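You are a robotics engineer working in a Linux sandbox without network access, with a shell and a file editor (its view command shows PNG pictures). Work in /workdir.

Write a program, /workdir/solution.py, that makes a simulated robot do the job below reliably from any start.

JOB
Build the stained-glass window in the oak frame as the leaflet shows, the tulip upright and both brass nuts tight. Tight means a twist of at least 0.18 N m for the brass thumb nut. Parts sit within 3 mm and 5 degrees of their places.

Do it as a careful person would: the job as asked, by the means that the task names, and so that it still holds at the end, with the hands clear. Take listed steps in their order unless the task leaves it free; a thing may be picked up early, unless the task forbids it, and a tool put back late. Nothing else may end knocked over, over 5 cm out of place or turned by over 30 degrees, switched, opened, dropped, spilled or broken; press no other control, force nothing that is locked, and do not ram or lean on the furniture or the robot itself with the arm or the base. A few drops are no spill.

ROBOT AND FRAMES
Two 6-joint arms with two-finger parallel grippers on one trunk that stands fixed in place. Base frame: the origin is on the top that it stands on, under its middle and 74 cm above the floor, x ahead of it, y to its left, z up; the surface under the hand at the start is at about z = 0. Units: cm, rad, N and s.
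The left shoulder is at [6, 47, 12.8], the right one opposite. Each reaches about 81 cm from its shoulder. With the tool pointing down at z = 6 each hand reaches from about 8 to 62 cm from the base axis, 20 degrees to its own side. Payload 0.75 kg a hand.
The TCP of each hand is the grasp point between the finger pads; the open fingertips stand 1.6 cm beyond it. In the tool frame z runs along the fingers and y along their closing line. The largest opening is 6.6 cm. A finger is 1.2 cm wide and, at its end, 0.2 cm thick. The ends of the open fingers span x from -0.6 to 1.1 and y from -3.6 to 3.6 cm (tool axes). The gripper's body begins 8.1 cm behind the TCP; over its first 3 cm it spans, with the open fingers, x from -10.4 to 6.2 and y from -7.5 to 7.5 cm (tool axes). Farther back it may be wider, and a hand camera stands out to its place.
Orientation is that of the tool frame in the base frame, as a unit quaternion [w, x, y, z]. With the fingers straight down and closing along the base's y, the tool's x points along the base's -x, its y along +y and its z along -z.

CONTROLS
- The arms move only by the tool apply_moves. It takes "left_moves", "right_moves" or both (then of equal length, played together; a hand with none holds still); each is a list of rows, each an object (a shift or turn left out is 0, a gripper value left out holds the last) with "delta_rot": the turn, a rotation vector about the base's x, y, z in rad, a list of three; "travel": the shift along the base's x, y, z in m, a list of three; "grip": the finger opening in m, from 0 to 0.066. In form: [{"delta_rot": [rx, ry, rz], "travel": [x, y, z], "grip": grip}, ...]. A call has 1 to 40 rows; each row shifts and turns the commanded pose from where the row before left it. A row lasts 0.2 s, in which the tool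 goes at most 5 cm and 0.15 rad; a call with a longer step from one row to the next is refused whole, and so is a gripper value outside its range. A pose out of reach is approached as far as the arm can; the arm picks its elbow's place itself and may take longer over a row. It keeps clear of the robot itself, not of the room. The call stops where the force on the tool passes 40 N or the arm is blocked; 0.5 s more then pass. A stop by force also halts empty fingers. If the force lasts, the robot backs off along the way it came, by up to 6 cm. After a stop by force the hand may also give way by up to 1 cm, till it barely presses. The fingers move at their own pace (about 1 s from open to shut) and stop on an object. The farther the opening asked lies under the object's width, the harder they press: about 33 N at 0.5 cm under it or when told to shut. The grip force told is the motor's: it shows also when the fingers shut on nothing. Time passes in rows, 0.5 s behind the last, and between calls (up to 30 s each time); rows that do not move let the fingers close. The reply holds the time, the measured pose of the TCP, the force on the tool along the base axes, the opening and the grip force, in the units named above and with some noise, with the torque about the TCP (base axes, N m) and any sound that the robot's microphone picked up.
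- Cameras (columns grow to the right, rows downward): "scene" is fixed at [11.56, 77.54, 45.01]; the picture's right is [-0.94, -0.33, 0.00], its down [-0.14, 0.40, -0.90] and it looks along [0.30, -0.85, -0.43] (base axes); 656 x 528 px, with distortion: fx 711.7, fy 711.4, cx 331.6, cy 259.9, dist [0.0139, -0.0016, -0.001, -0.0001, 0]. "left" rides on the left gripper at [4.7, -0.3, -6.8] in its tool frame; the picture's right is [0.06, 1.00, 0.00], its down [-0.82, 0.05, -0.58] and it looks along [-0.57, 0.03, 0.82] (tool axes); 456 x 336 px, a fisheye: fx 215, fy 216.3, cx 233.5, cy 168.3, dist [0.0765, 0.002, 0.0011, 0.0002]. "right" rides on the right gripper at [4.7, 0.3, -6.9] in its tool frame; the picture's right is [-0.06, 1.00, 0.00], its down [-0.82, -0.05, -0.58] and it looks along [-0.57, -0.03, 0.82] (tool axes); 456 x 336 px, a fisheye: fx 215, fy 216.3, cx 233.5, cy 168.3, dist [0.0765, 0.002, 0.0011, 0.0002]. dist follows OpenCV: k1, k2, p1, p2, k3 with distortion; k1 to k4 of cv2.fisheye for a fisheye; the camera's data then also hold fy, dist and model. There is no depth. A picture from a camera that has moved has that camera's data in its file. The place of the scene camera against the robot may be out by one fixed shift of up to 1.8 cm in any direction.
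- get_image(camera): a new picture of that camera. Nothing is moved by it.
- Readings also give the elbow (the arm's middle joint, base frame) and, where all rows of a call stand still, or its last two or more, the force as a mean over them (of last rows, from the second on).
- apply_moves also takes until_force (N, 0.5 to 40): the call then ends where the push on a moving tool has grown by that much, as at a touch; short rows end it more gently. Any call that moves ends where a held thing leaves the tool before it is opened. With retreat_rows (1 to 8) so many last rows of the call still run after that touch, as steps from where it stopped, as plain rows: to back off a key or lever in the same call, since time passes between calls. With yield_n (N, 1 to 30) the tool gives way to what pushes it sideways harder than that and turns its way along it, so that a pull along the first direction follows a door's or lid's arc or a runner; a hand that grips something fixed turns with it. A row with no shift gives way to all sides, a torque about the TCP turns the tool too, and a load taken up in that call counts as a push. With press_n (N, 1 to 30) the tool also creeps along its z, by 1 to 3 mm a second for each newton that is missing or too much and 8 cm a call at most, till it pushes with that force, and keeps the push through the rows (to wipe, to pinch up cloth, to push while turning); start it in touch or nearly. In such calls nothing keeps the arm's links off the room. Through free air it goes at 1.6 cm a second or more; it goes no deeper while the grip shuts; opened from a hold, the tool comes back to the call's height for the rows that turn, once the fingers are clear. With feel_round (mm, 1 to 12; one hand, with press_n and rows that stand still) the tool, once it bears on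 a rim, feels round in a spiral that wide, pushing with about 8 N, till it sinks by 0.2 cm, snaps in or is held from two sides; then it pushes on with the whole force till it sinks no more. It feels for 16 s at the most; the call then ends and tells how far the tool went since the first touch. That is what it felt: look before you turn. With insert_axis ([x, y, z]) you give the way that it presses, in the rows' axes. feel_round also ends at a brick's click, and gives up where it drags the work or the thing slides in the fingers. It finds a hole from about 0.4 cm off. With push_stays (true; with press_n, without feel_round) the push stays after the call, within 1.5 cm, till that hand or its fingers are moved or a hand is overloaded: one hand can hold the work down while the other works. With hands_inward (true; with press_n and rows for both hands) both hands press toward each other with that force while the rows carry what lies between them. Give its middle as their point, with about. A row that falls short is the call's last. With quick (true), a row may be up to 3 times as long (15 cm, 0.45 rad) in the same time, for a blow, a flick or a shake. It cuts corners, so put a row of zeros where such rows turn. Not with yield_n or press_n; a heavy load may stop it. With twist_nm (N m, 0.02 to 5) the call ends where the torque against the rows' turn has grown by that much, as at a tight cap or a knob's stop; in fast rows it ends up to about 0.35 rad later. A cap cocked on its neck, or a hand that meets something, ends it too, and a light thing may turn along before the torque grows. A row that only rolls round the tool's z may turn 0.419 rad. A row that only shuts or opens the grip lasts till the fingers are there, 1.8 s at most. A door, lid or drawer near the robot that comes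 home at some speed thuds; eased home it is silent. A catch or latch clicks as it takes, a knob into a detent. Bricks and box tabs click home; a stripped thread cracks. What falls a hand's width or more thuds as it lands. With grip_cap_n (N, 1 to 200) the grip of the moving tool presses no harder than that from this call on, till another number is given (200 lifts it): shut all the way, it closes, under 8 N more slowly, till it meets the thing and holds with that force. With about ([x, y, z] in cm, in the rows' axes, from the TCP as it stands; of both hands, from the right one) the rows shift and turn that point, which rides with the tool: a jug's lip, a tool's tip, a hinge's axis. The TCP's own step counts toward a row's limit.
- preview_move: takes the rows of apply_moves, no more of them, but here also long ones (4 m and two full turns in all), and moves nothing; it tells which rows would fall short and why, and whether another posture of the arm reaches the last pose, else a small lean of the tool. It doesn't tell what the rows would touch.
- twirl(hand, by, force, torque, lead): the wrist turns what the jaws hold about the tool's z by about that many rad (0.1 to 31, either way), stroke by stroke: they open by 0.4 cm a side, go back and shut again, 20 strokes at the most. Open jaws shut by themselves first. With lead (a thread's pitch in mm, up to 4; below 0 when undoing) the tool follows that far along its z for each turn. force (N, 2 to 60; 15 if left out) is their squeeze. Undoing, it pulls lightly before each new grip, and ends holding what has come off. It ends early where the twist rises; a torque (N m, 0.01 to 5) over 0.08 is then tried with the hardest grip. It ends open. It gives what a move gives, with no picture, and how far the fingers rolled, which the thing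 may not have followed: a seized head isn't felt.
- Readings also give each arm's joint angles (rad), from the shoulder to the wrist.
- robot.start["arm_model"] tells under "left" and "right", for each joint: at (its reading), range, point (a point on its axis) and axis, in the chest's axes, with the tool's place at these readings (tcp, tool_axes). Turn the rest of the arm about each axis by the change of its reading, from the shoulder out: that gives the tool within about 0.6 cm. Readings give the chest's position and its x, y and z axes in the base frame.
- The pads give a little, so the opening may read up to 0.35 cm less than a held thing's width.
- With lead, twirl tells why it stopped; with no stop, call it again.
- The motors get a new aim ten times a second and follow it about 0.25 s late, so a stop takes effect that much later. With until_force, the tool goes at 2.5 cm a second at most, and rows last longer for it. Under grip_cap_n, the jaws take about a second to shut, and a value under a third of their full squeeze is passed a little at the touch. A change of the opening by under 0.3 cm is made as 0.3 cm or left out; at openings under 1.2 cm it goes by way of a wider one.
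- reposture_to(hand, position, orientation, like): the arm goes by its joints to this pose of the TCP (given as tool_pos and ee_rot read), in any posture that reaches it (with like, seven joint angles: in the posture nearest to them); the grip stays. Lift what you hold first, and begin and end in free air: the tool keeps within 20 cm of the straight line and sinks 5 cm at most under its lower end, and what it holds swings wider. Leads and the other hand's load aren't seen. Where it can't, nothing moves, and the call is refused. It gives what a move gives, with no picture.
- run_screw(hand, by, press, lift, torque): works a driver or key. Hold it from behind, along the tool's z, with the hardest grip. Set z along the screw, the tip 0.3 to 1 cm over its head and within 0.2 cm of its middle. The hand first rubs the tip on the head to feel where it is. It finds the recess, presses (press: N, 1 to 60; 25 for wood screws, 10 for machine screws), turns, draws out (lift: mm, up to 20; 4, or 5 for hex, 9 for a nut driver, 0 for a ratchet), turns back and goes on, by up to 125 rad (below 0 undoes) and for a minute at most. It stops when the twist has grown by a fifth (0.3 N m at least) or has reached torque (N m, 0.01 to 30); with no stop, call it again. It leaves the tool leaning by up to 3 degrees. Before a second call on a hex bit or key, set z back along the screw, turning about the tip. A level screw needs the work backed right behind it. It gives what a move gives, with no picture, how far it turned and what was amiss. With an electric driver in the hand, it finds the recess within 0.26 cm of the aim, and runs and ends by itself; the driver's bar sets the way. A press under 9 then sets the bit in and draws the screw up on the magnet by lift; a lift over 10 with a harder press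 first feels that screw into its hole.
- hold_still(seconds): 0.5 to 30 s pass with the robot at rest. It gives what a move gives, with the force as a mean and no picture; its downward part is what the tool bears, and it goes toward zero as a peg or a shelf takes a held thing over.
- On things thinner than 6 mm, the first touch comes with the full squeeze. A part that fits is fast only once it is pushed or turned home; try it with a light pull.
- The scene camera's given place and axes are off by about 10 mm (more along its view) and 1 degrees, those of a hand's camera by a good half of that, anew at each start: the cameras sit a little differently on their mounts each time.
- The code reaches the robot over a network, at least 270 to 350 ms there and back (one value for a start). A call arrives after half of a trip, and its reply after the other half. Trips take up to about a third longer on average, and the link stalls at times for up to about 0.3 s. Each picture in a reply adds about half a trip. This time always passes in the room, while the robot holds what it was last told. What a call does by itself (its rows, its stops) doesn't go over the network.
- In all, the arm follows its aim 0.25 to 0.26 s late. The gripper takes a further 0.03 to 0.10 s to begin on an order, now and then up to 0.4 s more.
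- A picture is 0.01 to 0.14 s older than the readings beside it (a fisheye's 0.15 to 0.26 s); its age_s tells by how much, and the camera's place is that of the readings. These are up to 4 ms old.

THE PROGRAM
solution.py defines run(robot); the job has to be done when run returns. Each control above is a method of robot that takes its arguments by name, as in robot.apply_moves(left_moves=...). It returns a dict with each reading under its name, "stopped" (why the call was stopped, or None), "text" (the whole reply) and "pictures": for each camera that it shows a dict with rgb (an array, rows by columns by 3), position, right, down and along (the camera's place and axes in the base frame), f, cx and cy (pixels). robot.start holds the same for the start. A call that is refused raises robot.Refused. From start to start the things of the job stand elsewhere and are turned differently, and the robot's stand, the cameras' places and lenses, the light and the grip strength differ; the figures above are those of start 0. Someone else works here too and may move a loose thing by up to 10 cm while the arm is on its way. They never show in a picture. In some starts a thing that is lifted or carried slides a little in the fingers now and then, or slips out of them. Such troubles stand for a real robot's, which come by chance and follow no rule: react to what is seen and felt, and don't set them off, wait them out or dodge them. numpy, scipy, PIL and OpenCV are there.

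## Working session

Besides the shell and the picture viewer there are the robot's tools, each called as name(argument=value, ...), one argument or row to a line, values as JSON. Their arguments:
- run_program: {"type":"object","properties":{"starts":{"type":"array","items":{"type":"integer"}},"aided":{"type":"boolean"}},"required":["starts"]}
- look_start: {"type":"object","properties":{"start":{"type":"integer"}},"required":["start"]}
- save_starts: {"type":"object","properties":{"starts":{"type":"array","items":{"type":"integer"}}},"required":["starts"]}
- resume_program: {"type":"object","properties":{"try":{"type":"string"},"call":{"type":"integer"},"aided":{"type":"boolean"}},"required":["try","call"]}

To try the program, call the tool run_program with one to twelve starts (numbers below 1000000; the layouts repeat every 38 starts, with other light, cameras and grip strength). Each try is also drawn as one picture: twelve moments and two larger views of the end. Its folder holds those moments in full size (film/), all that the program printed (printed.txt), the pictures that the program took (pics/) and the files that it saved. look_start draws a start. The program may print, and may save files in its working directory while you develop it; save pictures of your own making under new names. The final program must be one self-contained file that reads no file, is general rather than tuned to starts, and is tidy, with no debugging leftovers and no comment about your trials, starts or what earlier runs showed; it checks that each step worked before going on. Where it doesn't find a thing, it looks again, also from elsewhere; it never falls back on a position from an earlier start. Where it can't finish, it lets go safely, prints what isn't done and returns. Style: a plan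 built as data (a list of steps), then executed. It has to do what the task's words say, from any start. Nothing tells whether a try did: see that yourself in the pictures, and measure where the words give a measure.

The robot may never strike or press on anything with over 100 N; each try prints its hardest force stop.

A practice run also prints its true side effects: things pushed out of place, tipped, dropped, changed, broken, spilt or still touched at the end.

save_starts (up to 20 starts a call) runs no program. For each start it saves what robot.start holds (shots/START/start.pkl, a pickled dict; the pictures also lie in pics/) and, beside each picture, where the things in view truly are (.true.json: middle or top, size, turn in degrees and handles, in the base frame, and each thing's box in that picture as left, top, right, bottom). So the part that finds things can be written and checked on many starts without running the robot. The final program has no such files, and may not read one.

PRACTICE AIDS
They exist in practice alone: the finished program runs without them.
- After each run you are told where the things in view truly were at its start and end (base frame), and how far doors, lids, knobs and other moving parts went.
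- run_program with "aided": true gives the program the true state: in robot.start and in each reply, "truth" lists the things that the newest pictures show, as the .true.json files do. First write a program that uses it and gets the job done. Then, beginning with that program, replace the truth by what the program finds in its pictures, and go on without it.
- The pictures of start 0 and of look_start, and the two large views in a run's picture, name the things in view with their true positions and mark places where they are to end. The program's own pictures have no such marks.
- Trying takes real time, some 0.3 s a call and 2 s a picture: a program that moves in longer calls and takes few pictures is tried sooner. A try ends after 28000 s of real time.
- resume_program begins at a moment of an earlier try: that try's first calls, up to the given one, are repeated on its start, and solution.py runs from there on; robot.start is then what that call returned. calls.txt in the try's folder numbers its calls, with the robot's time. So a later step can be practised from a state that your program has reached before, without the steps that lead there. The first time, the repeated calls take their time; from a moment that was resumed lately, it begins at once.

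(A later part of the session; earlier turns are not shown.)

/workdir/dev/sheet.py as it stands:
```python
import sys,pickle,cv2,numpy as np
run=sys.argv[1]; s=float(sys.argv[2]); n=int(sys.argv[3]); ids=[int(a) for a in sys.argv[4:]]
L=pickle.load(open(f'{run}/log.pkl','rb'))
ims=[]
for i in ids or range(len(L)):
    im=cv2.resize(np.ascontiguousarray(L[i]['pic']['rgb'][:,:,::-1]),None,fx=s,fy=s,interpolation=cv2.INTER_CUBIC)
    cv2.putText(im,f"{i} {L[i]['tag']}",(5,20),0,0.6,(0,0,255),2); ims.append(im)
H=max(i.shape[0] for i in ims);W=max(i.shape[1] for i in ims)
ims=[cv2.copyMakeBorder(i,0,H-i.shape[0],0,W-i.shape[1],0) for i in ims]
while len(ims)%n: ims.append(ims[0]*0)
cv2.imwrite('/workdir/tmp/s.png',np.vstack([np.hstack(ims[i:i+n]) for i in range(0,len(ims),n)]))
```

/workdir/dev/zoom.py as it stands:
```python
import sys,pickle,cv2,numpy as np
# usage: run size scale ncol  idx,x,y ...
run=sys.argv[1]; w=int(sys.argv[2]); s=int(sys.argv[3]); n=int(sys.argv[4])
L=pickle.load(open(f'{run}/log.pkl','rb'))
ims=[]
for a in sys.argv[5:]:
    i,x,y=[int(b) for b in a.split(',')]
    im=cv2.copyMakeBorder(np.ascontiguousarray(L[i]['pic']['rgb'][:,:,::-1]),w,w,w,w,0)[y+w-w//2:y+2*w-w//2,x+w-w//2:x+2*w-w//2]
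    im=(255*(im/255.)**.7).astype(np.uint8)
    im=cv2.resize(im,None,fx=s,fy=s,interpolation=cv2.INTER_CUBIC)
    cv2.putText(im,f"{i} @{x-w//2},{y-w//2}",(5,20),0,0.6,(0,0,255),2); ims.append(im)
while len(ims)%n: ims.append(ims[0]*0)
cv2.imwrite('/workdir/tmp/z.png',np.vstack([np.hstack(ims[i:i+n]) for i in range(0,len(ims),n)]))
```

run_program(
  starts=[0,38],
  aided=true,
)

```text
start 0: the program ran to its end; ended at 83 s after 57 calls; force stops 0; side effects: none; picture: runs/006_start0/film.png
truly, at the start (base frame, cm): oak frame middle [36.8, -0.4, 11.0], turned -92.0 degrees; long lead strip middle [47.7, -19.9, 10.0], turned -90.0 degrees; long lead strip middle [47.7, -25.8, 10.0], turned -90.0 degrees; short lead strip middle [28.1, 8.2, 0.6], turned 92.0 degrees; short lead strip middle [19.1, -16.3, 0.6], turned -165.0 degrees; short lead strip middle [19.7, -3.6, 0.6], turned 44.0 degrees; blue pane middle [38.2, 26.2, 4.6], turned -79.0 degrees; leaf pane middle [28.3, 33.1, 4.6], turned -79.0 degrees; blue pane middle [20.0, 31.6, 4.6], turned -79.0 degrees; amber pane middle [29.9, 24.7, 4.6], turned -79.0 degrees; tulip pane middle [21.5, 23.1, 4.6], turned -79.0 degrees; amber pane middle [36.7, 34.7, 4.6], turned -79.0 degrees; top rail middle [37.4, -31.0, 1.8], turned 0.0 degrees; brass thumb nut middle [27.7, -39.6, 1.5], turned 78.0 degrees; brass thumb nut middle [14.2, -4.8, 1.5], turned 6.0 degrees; window leaflet middle [57.4, 17.5, 13.3], turned -88.0 degrees
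truly, at the end (base frame, cm): oak frame middle [37.0, -1.2, 11.0], turned -91.0 degrees; long lead strip middle [47.7, -19.9, 10.0], turned -90.0 degrees; long lead strip middle [47.7, -25.8, 10.0], turned -90.0 degrees; short lead strip middle [28.1, 8.2, 0.6], turned 92.0 degrees; short lead strip middle [19.1, -16.3, 0.6], turned -165.0 degrees; short lead strip middle [19.7, -3.6, 0.6], turned 44.0 degrees; blue pane middle [38.2, 26.2, 4.6], turned -79.0 degrees; leaf pane middle [28.3, 33.1, 4.6], turned -79.0 degrees; blue pane middle [20.0, 31.6, 4.6], turned -79.0 degrees; amber pane middle [29.9, 24.7, 4.6], turned -79.0 degrees; tulip pane middle [21.5, 23.1, 4.6], turned -79.0 degrees; amber pane middle [36.7, 34.7, 4.6], turned -79.0 degrees; top rail middle [37.4, -31.0, 1.8], turned 0.0 degrees; brass thumb nut middle [27.7, -39.6, 1.5], turned 78.0 degrees; brass thumb nut middle [14.2, -4.8, 1.5], turned 6.0 degrees; strip board middle [37.4, -25.0, 1.9], turned -90.0 degrees
] [-0.15, -0.01, 0.01] 2.18 32.9 None []
lift 67.9 right [ 36.4 -11.2  18. ] [36.2, -11.31, 16.76] [-0.023, -0.705, 0.709, 0.007] [-1.1, -0.7, -10.9] [0.1, -0.45, -0.04] 2.18 32.4 None []
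[-2.06, -0.84, -11.01] [{'name': 'oak frame', 'centre': [36.8, -0.4, 11.0], 'size': [27.0, 9.6, 21.9], 'yaw': -92.0, 'tilt': 0, 'foot_top_z': [0.0, 21.9]}]
lift 69.3 right [ 36.4 -11.2  18.5] [36.2, -11.3, 17.42] [-0.023, -0.705, 0.709, 0.007] [-4.2, -3.7, -15.2] [0.12, -0.48, -0.09] 2.18 33.0 None []
[-4.31, -3.26, -14.76] [{'name': 'oak frame', 'centre': [36.7, -0.5, 11.3], 'size': [27.0, 9.6, 21.9], 'yaw': -92.0, 'tilt': 2, 'foot_top_z': [0.0, 22.6]}]
lift 70.8 right [ 36.4 -11.2  19. ] [36.23, -11.23, 18.04] [-0.021, -0.705, 0.709, 0.007] [-4.3, -4.6, -15.1] [0.15, -0.45, -0.08] 2.18 32.8 None []
[-4.71, -3.91, -14.82] [{'name': 'oak frame', 'centre': [36.7, -0.5, 11.6], 'size': [27.0, 9.6, 21.9], 'yaw': -92.0, 'tilt': 3, 'foot_top_z': [0.0, 23.3]}]
lift 72.2 right [ 36.4 -11.2  19.5] [36.17, -11.22, 18.5] [-0.023, -0.705, 0.708, 0.007] [-5.7, -4.5, -15.6] [0.11, -0.44, -0.1] 2.18 32.8 None []
[-5.63, -4.66, -15.42] [{'name': 'oak frame', 'centre': [36.6, -0.6, 11.9], 'size': [27.0, 9.6, 21.9], 'yaw': -92.0, 'tilt': 4, 'foot_top_z': [-0.1, 23.8]}]
lift 73.7 right [ 36.4 -11.2  20. ] [36.15, -11.23, 19.03] [-0.023, -0.705, 0.708, 0.007] [-6.3, -5.2, -15.5] [0.11, -0.4, -0.05] 2.18 32.7 None []
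[-5.52, -4.35, -15.34] [{'name': 'oak frame', 'centre': [36.6, -0.7, 12.1], 'size': [27.0, 9.6, 21.9], 'yaw': -92.0, 'tilt': 5, 'foot_top_z': [-0.1, 24.4]}]
lift 75.1 right [ 36.4 -11.2  20.5] [36.12, -11.22, 19.37] [-0.024, -0.705, 0.708, 0.007] [-5.4, -3.7, -14.5] [0.04, -0.47, -0.04] 2.18 32.8 None []
[-4.74, -4.36, -14.63] [{'name': 'oak frame', 'centre': [36.5, -0.8, 12.3], 'size': [27.0, 9.6, 21.9], 'yaw': -92.0, 'tilt': 6, 'foot_top_z': [-0.1, 24.7]}]
lift 76.5 right [ 36.4 -11.2  21. ] [36.1, -11.18, 20.01] [-0.022, -0.706, 0.708, 0.008] [-6.4, -5.9, -15.8] [0.06, -0.41, -0.06] 2.18 32.7 None []
[-6.1, -5.35, -15.86] [{'name': 'oak frame', 'centre': [36.5, -0.9, 12.6], 'size': [27.0, 9.6, 21.9], 'yaw': -92.0, 'tilt': 8, 'foot_top_z': [-0.1, 25.4]}]
lift 77.9 right [ 36.4 -11.2  21.5] [36.04, -11.21, 20.31] [-0.022, -0.706, 0.708, 0.009] [-3.7, -3.6, -15.4] [0.09, -0.43, -0.01] 2.18 32.7 None []
[-5.71, -4.74, -16.24] [{'name': 'oak frame', 'centre': [36.4, -1.0, 12.8], 'size': [27.0, 9.6, 21.9], 'yaw': -92.0, 'tilt': 9, 'foot_top_z': [-0.1, 25.7]}]
end 133.86051678657532

start 38: the program ran to its end; ended at 71 s after 48 calls; force stops 0; side effects: wh ll rail is still touched; picture: runs/006_start38/film.png
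truly, at the start (base frame, cm): oak frame middle [36.8, -0.4, 11.0], turned -92.0 degrees; long lead strip middle [47.7, -19.9, 10.0], turned -90.0 degrees; long lead strip middle [47.7, -25.8, 10.0], turned -90.0 degrees; short lead strip middle [28.1, 8.2, 0.6], turned 92.0 degrees; short lead strip middle [19.1, -16.3, 0.6], turned -165.0 degrees; short lead strip middle [19.7, -3.6, 0.6], turned 44.0 degrees; blue pane middle [38.2, 26.2, 4.6], turned -79.0 degrees; leaf pane middle [28.3, 33.1, 4.6], turned -79.0 degrees; blue pane middle [20.0, 31.6, 4.6], turned -79.0 degrees; amber pane middle [29.9, 24.7, 4.6], turned -79.0 degrees; tulip pane middle [21.5, 23.1, 4.6], turned -79.0 degrees; amber pane middle [36.7, 34.7, 4.6], turned -79.0 degrees; top rail middle [37.4, -31.0, 1.8], turned 0.0 degrees; brass thumb nut middle [27.7, -39.6, 1.5], turned 78.0 degrees; brass thumb nut middle [14.2, -4.8, 1.5], turned 6.0 degrees; pane rack middle [29.1, 28.9, 1.0], turned -79.0 degrees
truly, at the end (base frame, cm): oak frame middle [36.8, -0.4, 11.0], turned -92.0 degrees; long lead strip middle [47.6, -20.0, 10.0], turned -91.0 degrees; long lead strip middle [58.8, -26.5, 0.6], turned 61.0 degrees; short lead strip middle [28.1, 8.2, 0.6], turned 92.0 degrees; short lead strip middle [19.1, -16.3, 0.6], turned -165.0 degrees; short lead strip middle [19.7, -3.6, 0.6], turned 44.0 degrees; blue pane middle [38.2, 26.2, 4.6], turned -79.0 degrees; leaf pane middle [28.3, 33.1, 4.6], turned -79.0 degrees; blue pane middle [20.0, 31.6, 4.6], turned -79.0 degrees; amber pane middle [29.9, 24.7, 4.6], turned -79.0 degrees; tulip pane middle [21.5, 23.1, 4.6], turned -79.0 degrees; amber pane middle [36.7, 34.7, 4.6], turned -79.0 degrees; top rail middle [26.0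, -3.2, 29.6], turned 0.0 degrees; brass thumb nut middle [27.7, -39.6, 1.5], turned 78.0 degrees; brass thumb nut middle [14.2, -4.8, 1.5], turned 6.0 degrees; window leaflet middle [57.4, 17.5, 13.3], turned -88.0 degrees
 [26. 30. 26.] [25.96, 30.05, 25.73] [0.257, 0.653, 0.655, -0.282] [1.7, -0.6, -2.8] [0.08, -0.14, 0.14] 6.6 0.1 None []
 34.5 right [ 24. -25.  28.] [23.95, -25.03, 28.01] [0.013, 0.708, -0.706, -0.01] [-0.4, 0.5, -5.2] [0.17, -0.06, 0.0] 0.83 33.0 None []
 37.1 right [ 47.7 -25.8  24. ] [47.57, -25.84, 24.11] [0.008, 0.707, -0.707, -0.014] [-9.2, -4.0, -6.6] [0.09, -0.13, -0.02] 0.82 33.6 None []
STOP stopped in row 7 (right hand): the force on the tool changed by as much as was asked; the commanded pose now lies on the row's line, as far along as the tool got
 39.9 right [ 47.65 -25.83  21.34] [47.65, -25.83, 21.34] [-0.013, -0.706, 0.708, 0.015] [-3.8, -3.0, -3.2] [0.05, -0.03, 0.04] 0.82 32.8 stopped in row 7 (right hand): the force on the tool changed by as much as was asked; the commanded pose now lies on the row's line, as far along as the tool got []
 44.0 right [ 47.7 -25.8  25. ] [47.76, -25.92, 24.96] [0.002, -0.707, 0.707, 0.001] [-8.2, -3.6, -4.7] [0.15, -0.15, 0.05] 3.52 0.1 None []
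 47.4 right [ 33. -31.  25.] [33.27, -31.0, 24.98] [-0.008, -0.002, 1.0, -0.016] [5.8, 2.3, 2.6] [-0.08, 0.14, 0.01] 5.02 0.0 None []
 49.6 right [ 33. -31.   8.] [32.85, -31.15, 8.72] [0.002, -0.002, 1.0, -0.012] [0.1, -0.7, 2.8] [-0.04, 0.21, 0.0] 5.02 0.1 None []
 52.2 right [ 35. -31.   3.] [34.8, -30.93, 3.63] [0.001, -0.002, 1.0, -0.012] [-1.0, -0.1, 2.3] [-0.08, 0.19, -0.08] 5.02 0.2 None []
 54.1 right [ 35. -31.   3.] [34.81, -30.94, 3.59] [0.001, -0.002, 1.0, -0.012] [0.6, -0.3, 3.6] [-0.05, 0.05, -0.04] 2.31 32.9 None []
 55.7 right [ 35. -31.   6.] [34.48, -31.15, 5.66] [-0.01, -0.002, 1.0, -0.019] [0.8, 0.9, -5.7] [0.09, -0.16, 0.0] 2.31 32.8 None []
 57.2 right [ 25. -31.   8.] [25.04, -31.17, 8.42] [-0.001, -0.002, 1.0, -0.017] [4.7, 3.7, -1.8] [0.1, -0.18, 0.07] 2.31 32.7 None []
 59.3 right [ 25. -31.  28.] [25.09, -31.06, 28.27] [0.001, -0.002, 1.0, -0.015] [-2.5, -2.6, -5.0] [0.06, -0.15, -0.03] 2.31 33.1 None []
 64.1 right [24. -5. 30.] [24.06, -5.1, 30.5] [0.005, 0.003, 0.777, 0.629] [-1.0, -0.6, 2.0] [-0.03, 0.01, 0.2] 2.31 32.8 None []
 66.5 left [24. 14. 28.] [23.89, 14.28, 27.87] [0.285, 0.641, 0.643, -0.308] [-1.2, 2.5, -1.4] [0.07, 0.13, -0.12] 6.6 0.1 None []
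 68.6 left [18.  5. 29.] [17.73, 5.14, 28.7] [0.285, 0.644, 0.642, -0.304] [-1.8, 5.2, -2.1] [0.18, 0.1, -0.1] 6.6 0.1 None []
 70.8 left [30.  5. 34.] [29.93, 5.04, 33.76] [0.17, 0.681, 0.686, -0.191] [-5.3, 7.4, -6.2] [-0.22, -0.07, 0.01] 6.6 0.1 None []
end 134.81977534294128
```

```bash
cd /workdir; head -1 runs/006_start*/printed.txt; head -12 runs/006_start38/printed.txt | cut -c1-200; python3 dev/sheet.py runs/006_start38 0.8 4
```

```text
==> runs/006_start0/printed.txt <==
begin 1798296658.9274304

==> runs/006_start38/printed.txt <==
begin 1798296658.389605
begin 1798296658.389605
 3.9 left [30. 25. 24.] [30.09, 25.08, 23.91] [0.258, 0.653, 0.654, -0.281] [5.2, -1.9, 2.3] [0.12, 0.11, -0.17] 6.6 0.1 None []
 5.7 right [ 40. -22.  27.] [40.37, -21.85, 26.6] [-0.005, 0.002, 1.0, -0.002] [7.4, 4.6, 3.2] [0.01, -0.23, -0.06] 6.6 0.1 None []
 7.3 right [ 47.7 -25.8  24. ] [47.49, -25.77, 24.56] [0.086, -0.001, 0.996, 0.008] [-2.4, -0.6, 1.7] [-0.05, 0.13, -0.03] 6.6 0.1 None []
 9.9 right [ 47.7 -25.8  24. ] [47.52, -25.87, 24.12] [0.069, -0.499, 0.862, 0.052] [-8.2, -3.1, -4.8] [0.0, -0.2, -0.04] 6.6 0.2 None []
 11.9 right [ 47.7 -25.8  24. ] [47.69, -26.02, 24.16] [-0.009, -0.705, 0.709, 0.016] [-8.0, -5.2, -4.8] [0.13, -0.16, 0.01] 3.5 0.1 None []
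 14.3 right [ 47.7 -25.8  19. ] [47.76, -25.85, 18.17] [-0.02, -0.706, 0.708, 0.02] [10.9, 4.2, 2.9] [-0.02, 0.22, -0.01] 3.5 0.0 None []
 16.2 right [ 47.7 -25.8  19. ] [47.83, -25.88, 18.27] [-0.017, -0.706, 0.708, 0.017] [10.9, 5.3, 1.6] [-0.06, 0.07, 0.04] 0.83 33.3 None []
 18.6 right [ 47.7 -25.8  24. ] [47.59, -26.0, 24.0] [-0.009, -0.705, 0.709, 0.014] [-8.7, -4.9, -7.1] [0.05, -0.2, -0.04] 0.83 33.5 None []
 21.5 right [ 30. -25.  26.] [30.31, -24.89, 26.07] [-0.015, -0.706, 0.708, 0.01] [6.1, 5.2, 2.8] [-0.14, 0.1, 0.02] 0.83 33.0 None []
 24.5 right [24. -8. 28.] [24.19, -7.99, 27.48] [-0.338, 0.616, -0.614, -0.359] [5.6, 4.3, 1.2] [-0.2, 0.01, 0.19] 0.83 32.6 None []
 26.3 left [24. 22. 22.] [24.21, 22.1, 22.07] [0.205, 0.673, 0.675, -0.223] [4.9, -2.5, 1.9] [0.04, 0.15, -0.09] 6.6 0.0 None []
```

View /workdir/tmp/s.png

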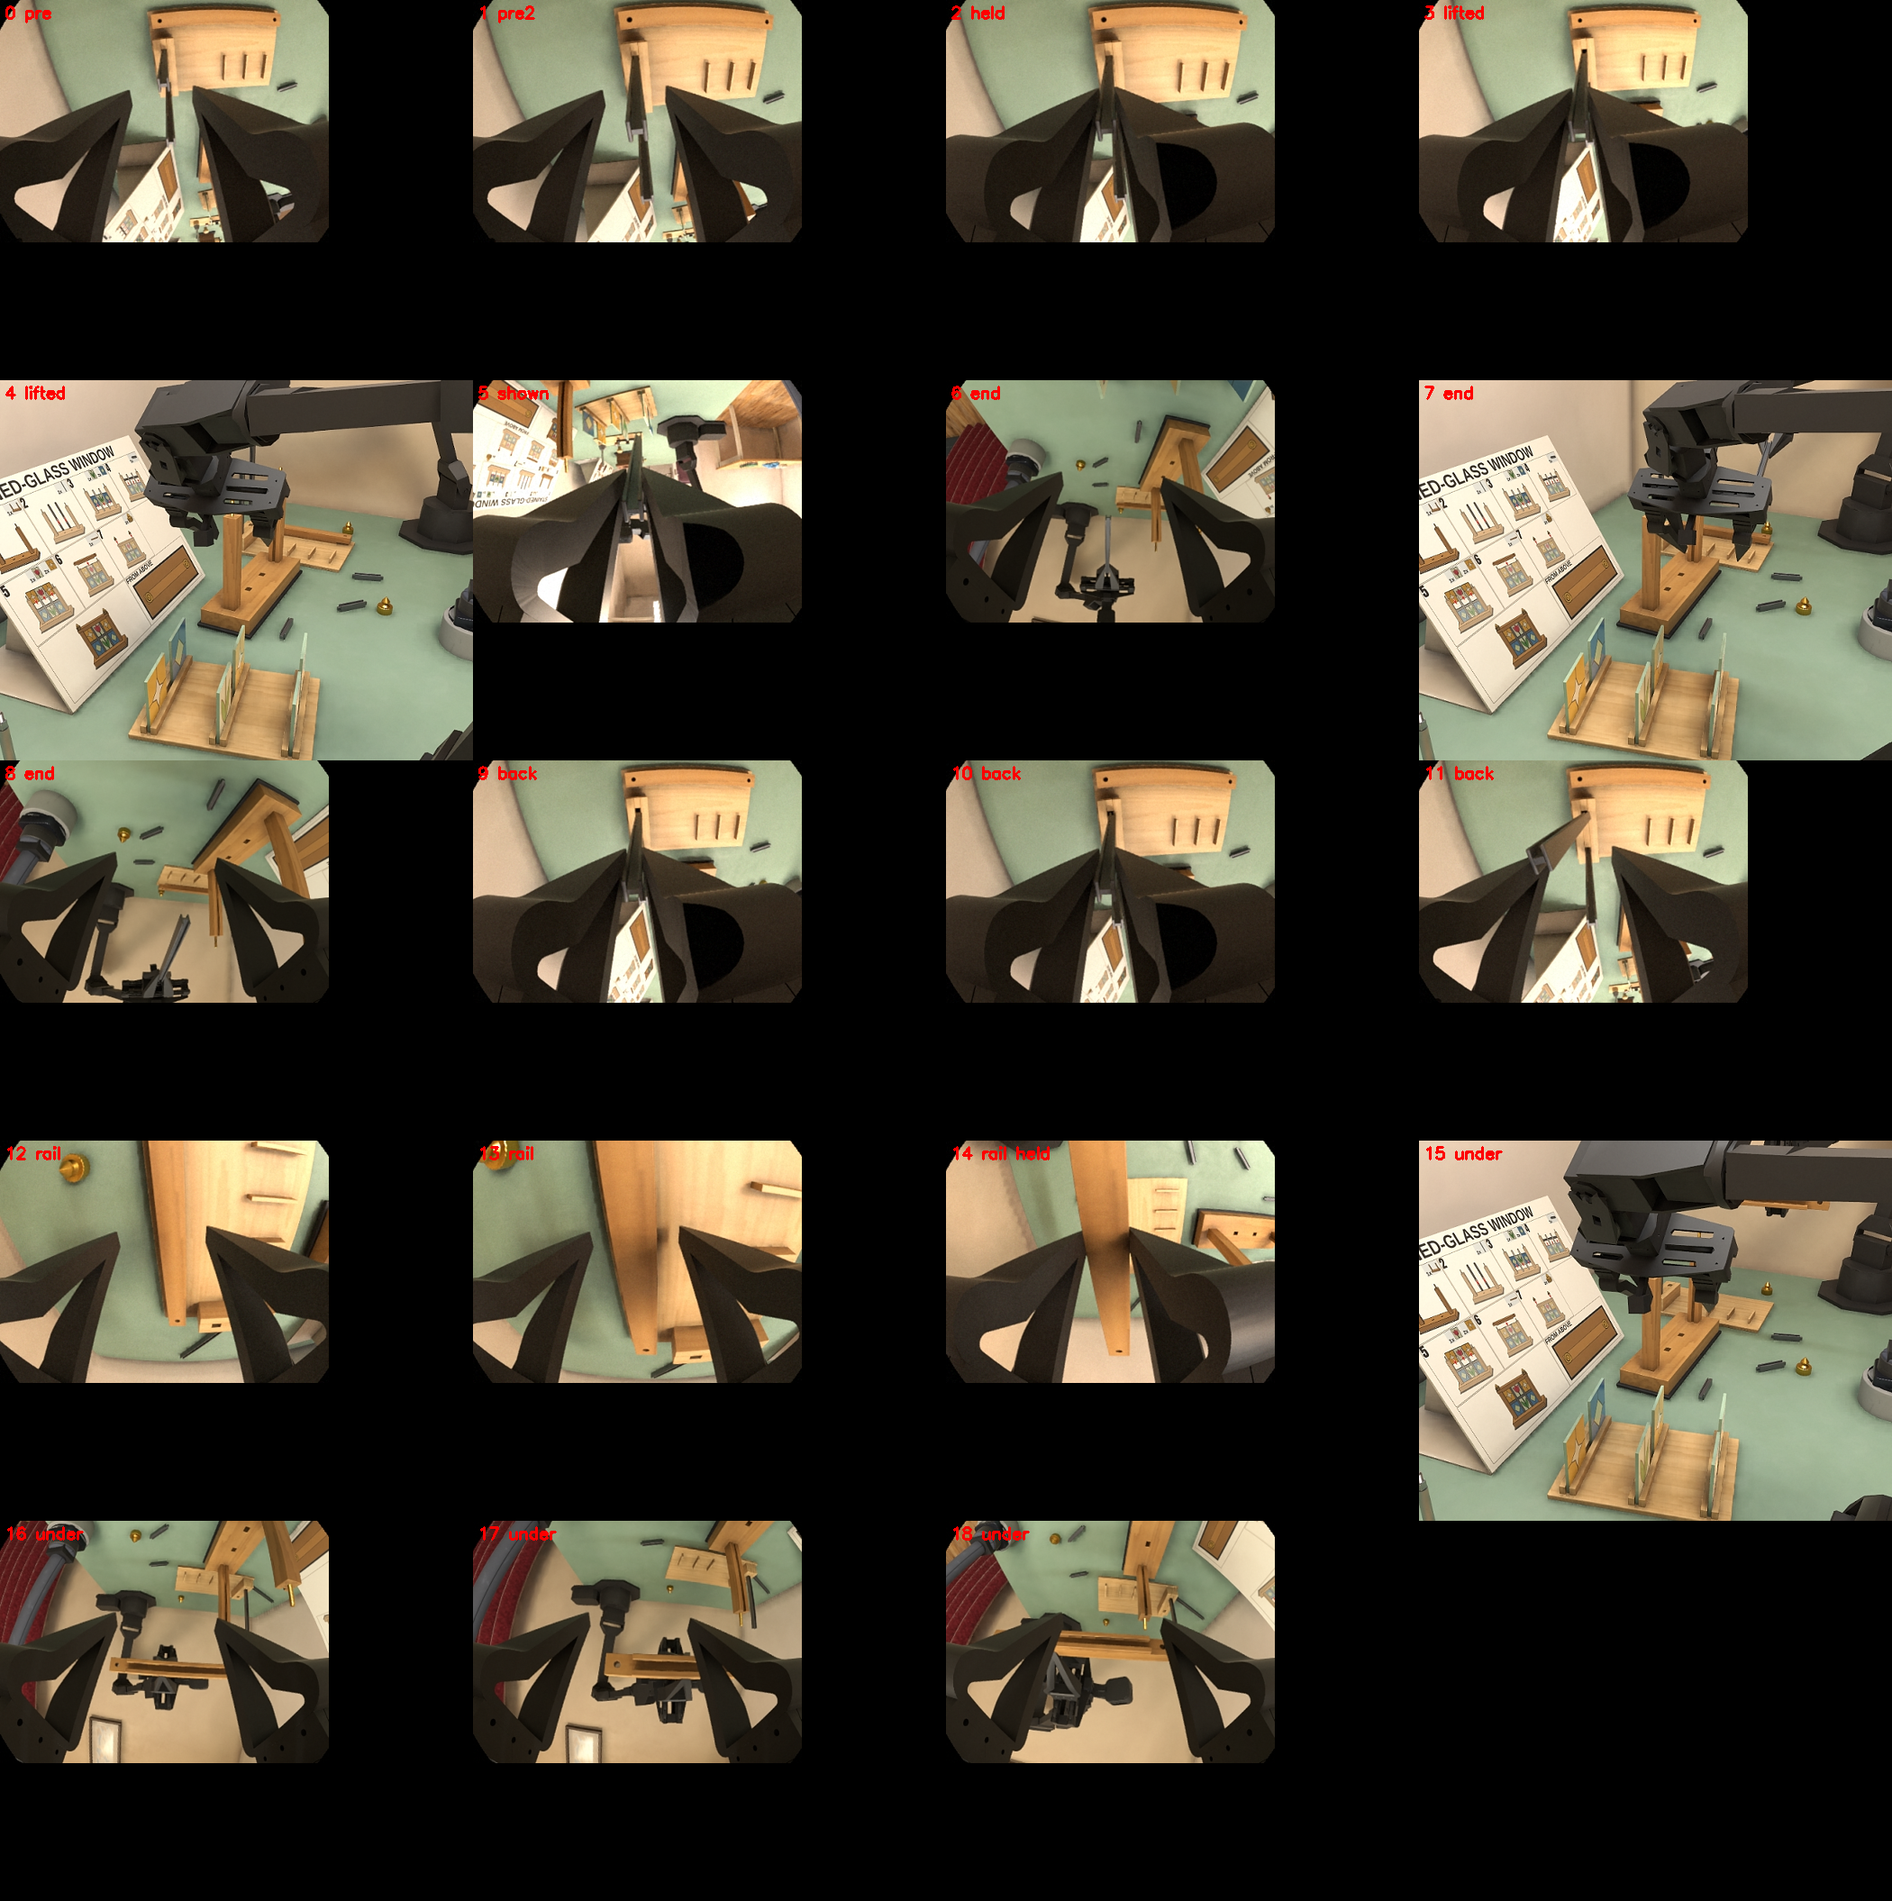

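```bash
cd /workdir
python3 dev/zoom.py runs/006_start38 80 6 3 8,255,235 17,215,200 18,275,170 18,200,170 2,228,150 9,228,95
```

```text
(no output)
```

View /workdir/tmp/z.png

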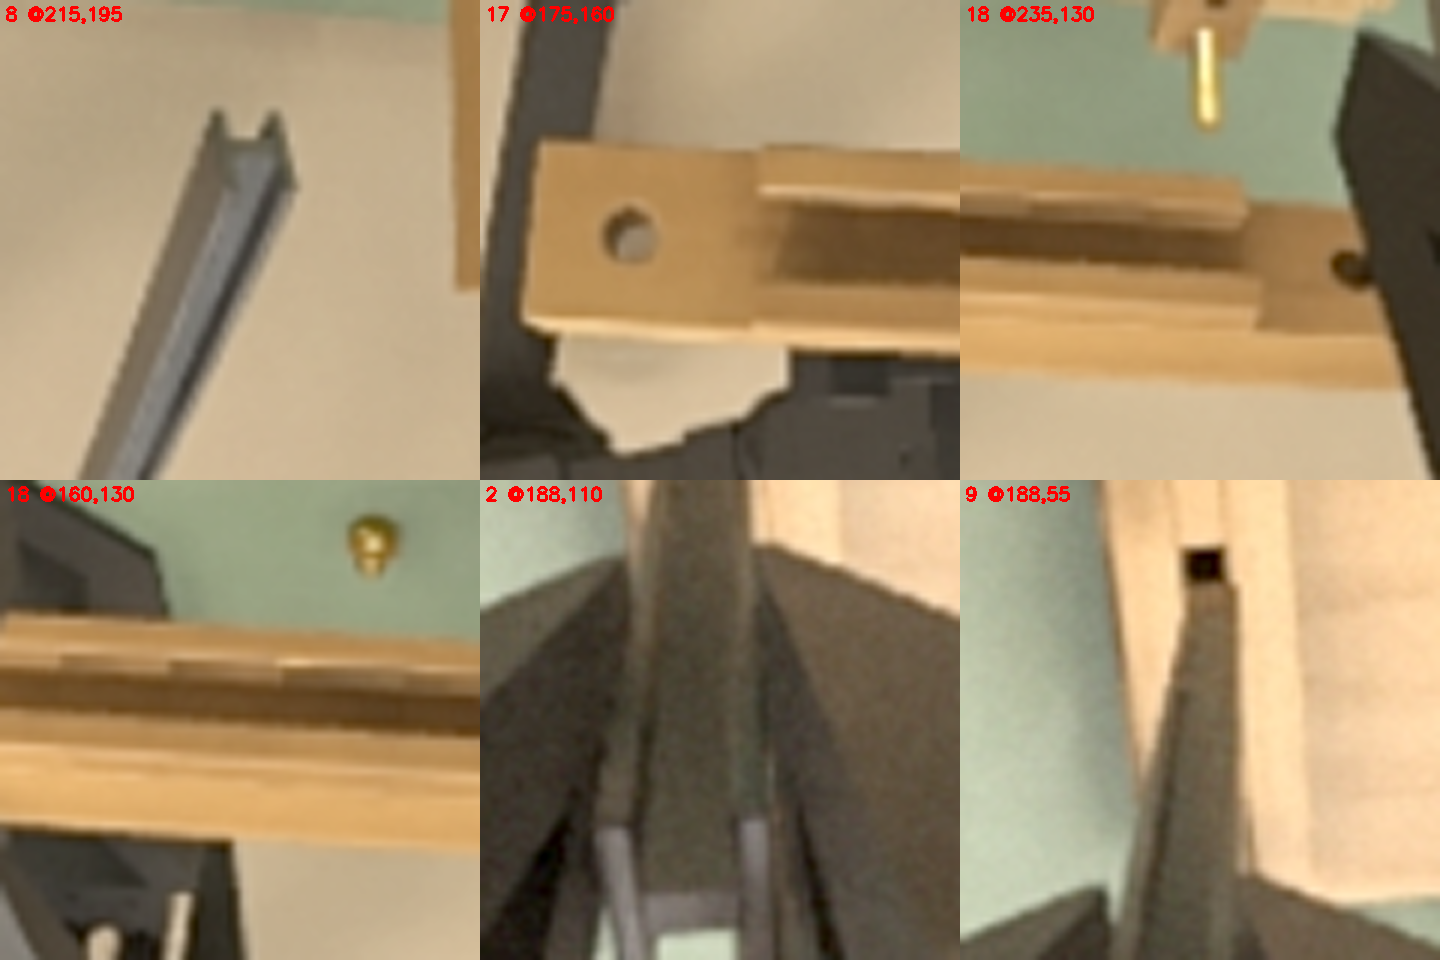

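```bash
cd /workdir; python3 - <<'E'
import pickle,cv2,numpy as np
L=pickle.load(open('runs/006_start0/log.pkl','rb'))
print([(i,l['tag'],l['cam']) for i,l in enumerate(L)])
ims=[(255*(L[i]['pic']['rgb'][:,:,::-1]/255.)**.6).astype(np.uint8)[0:400,0:520] for i in (0,1,2,3,4,6)]
cv2.imwrite('tmp/z.png',np.vstack([np.hstack(ims[:3]),np.hstack(ims[3:])]))
E
python3 dev/sheet.py runs/006_start0 .8 4 5 7 8 9 10 11 12 13 14 15 16 17
```

```text
[(0, 'grip', 'scene'), (1, 'grip', 'scene'), (2, 'grip', 'scene'), (3, 'grip', 'scene'), (4, 'closed', 'scene'), (5, 'closed', 'left'), (6, 'grip', 'scene'), (7, '2cm', 'left'), (8, 'f', 'left'), (9, 'f', 'left'), (10, 'f', 'left'), (11, 'f', 'left'), (12, 'f', 'left'), (13, 'f', 'left'), (14, 'f', 'right'), (15, 'f', 'right'), (16, 'f', 'right'), (17, 'f', 'right'), (18, 'post', 'right'), (19, 'held', 'scene'), (20, 'lifted', 'scene'), (21, 'down', 'scene')]
```

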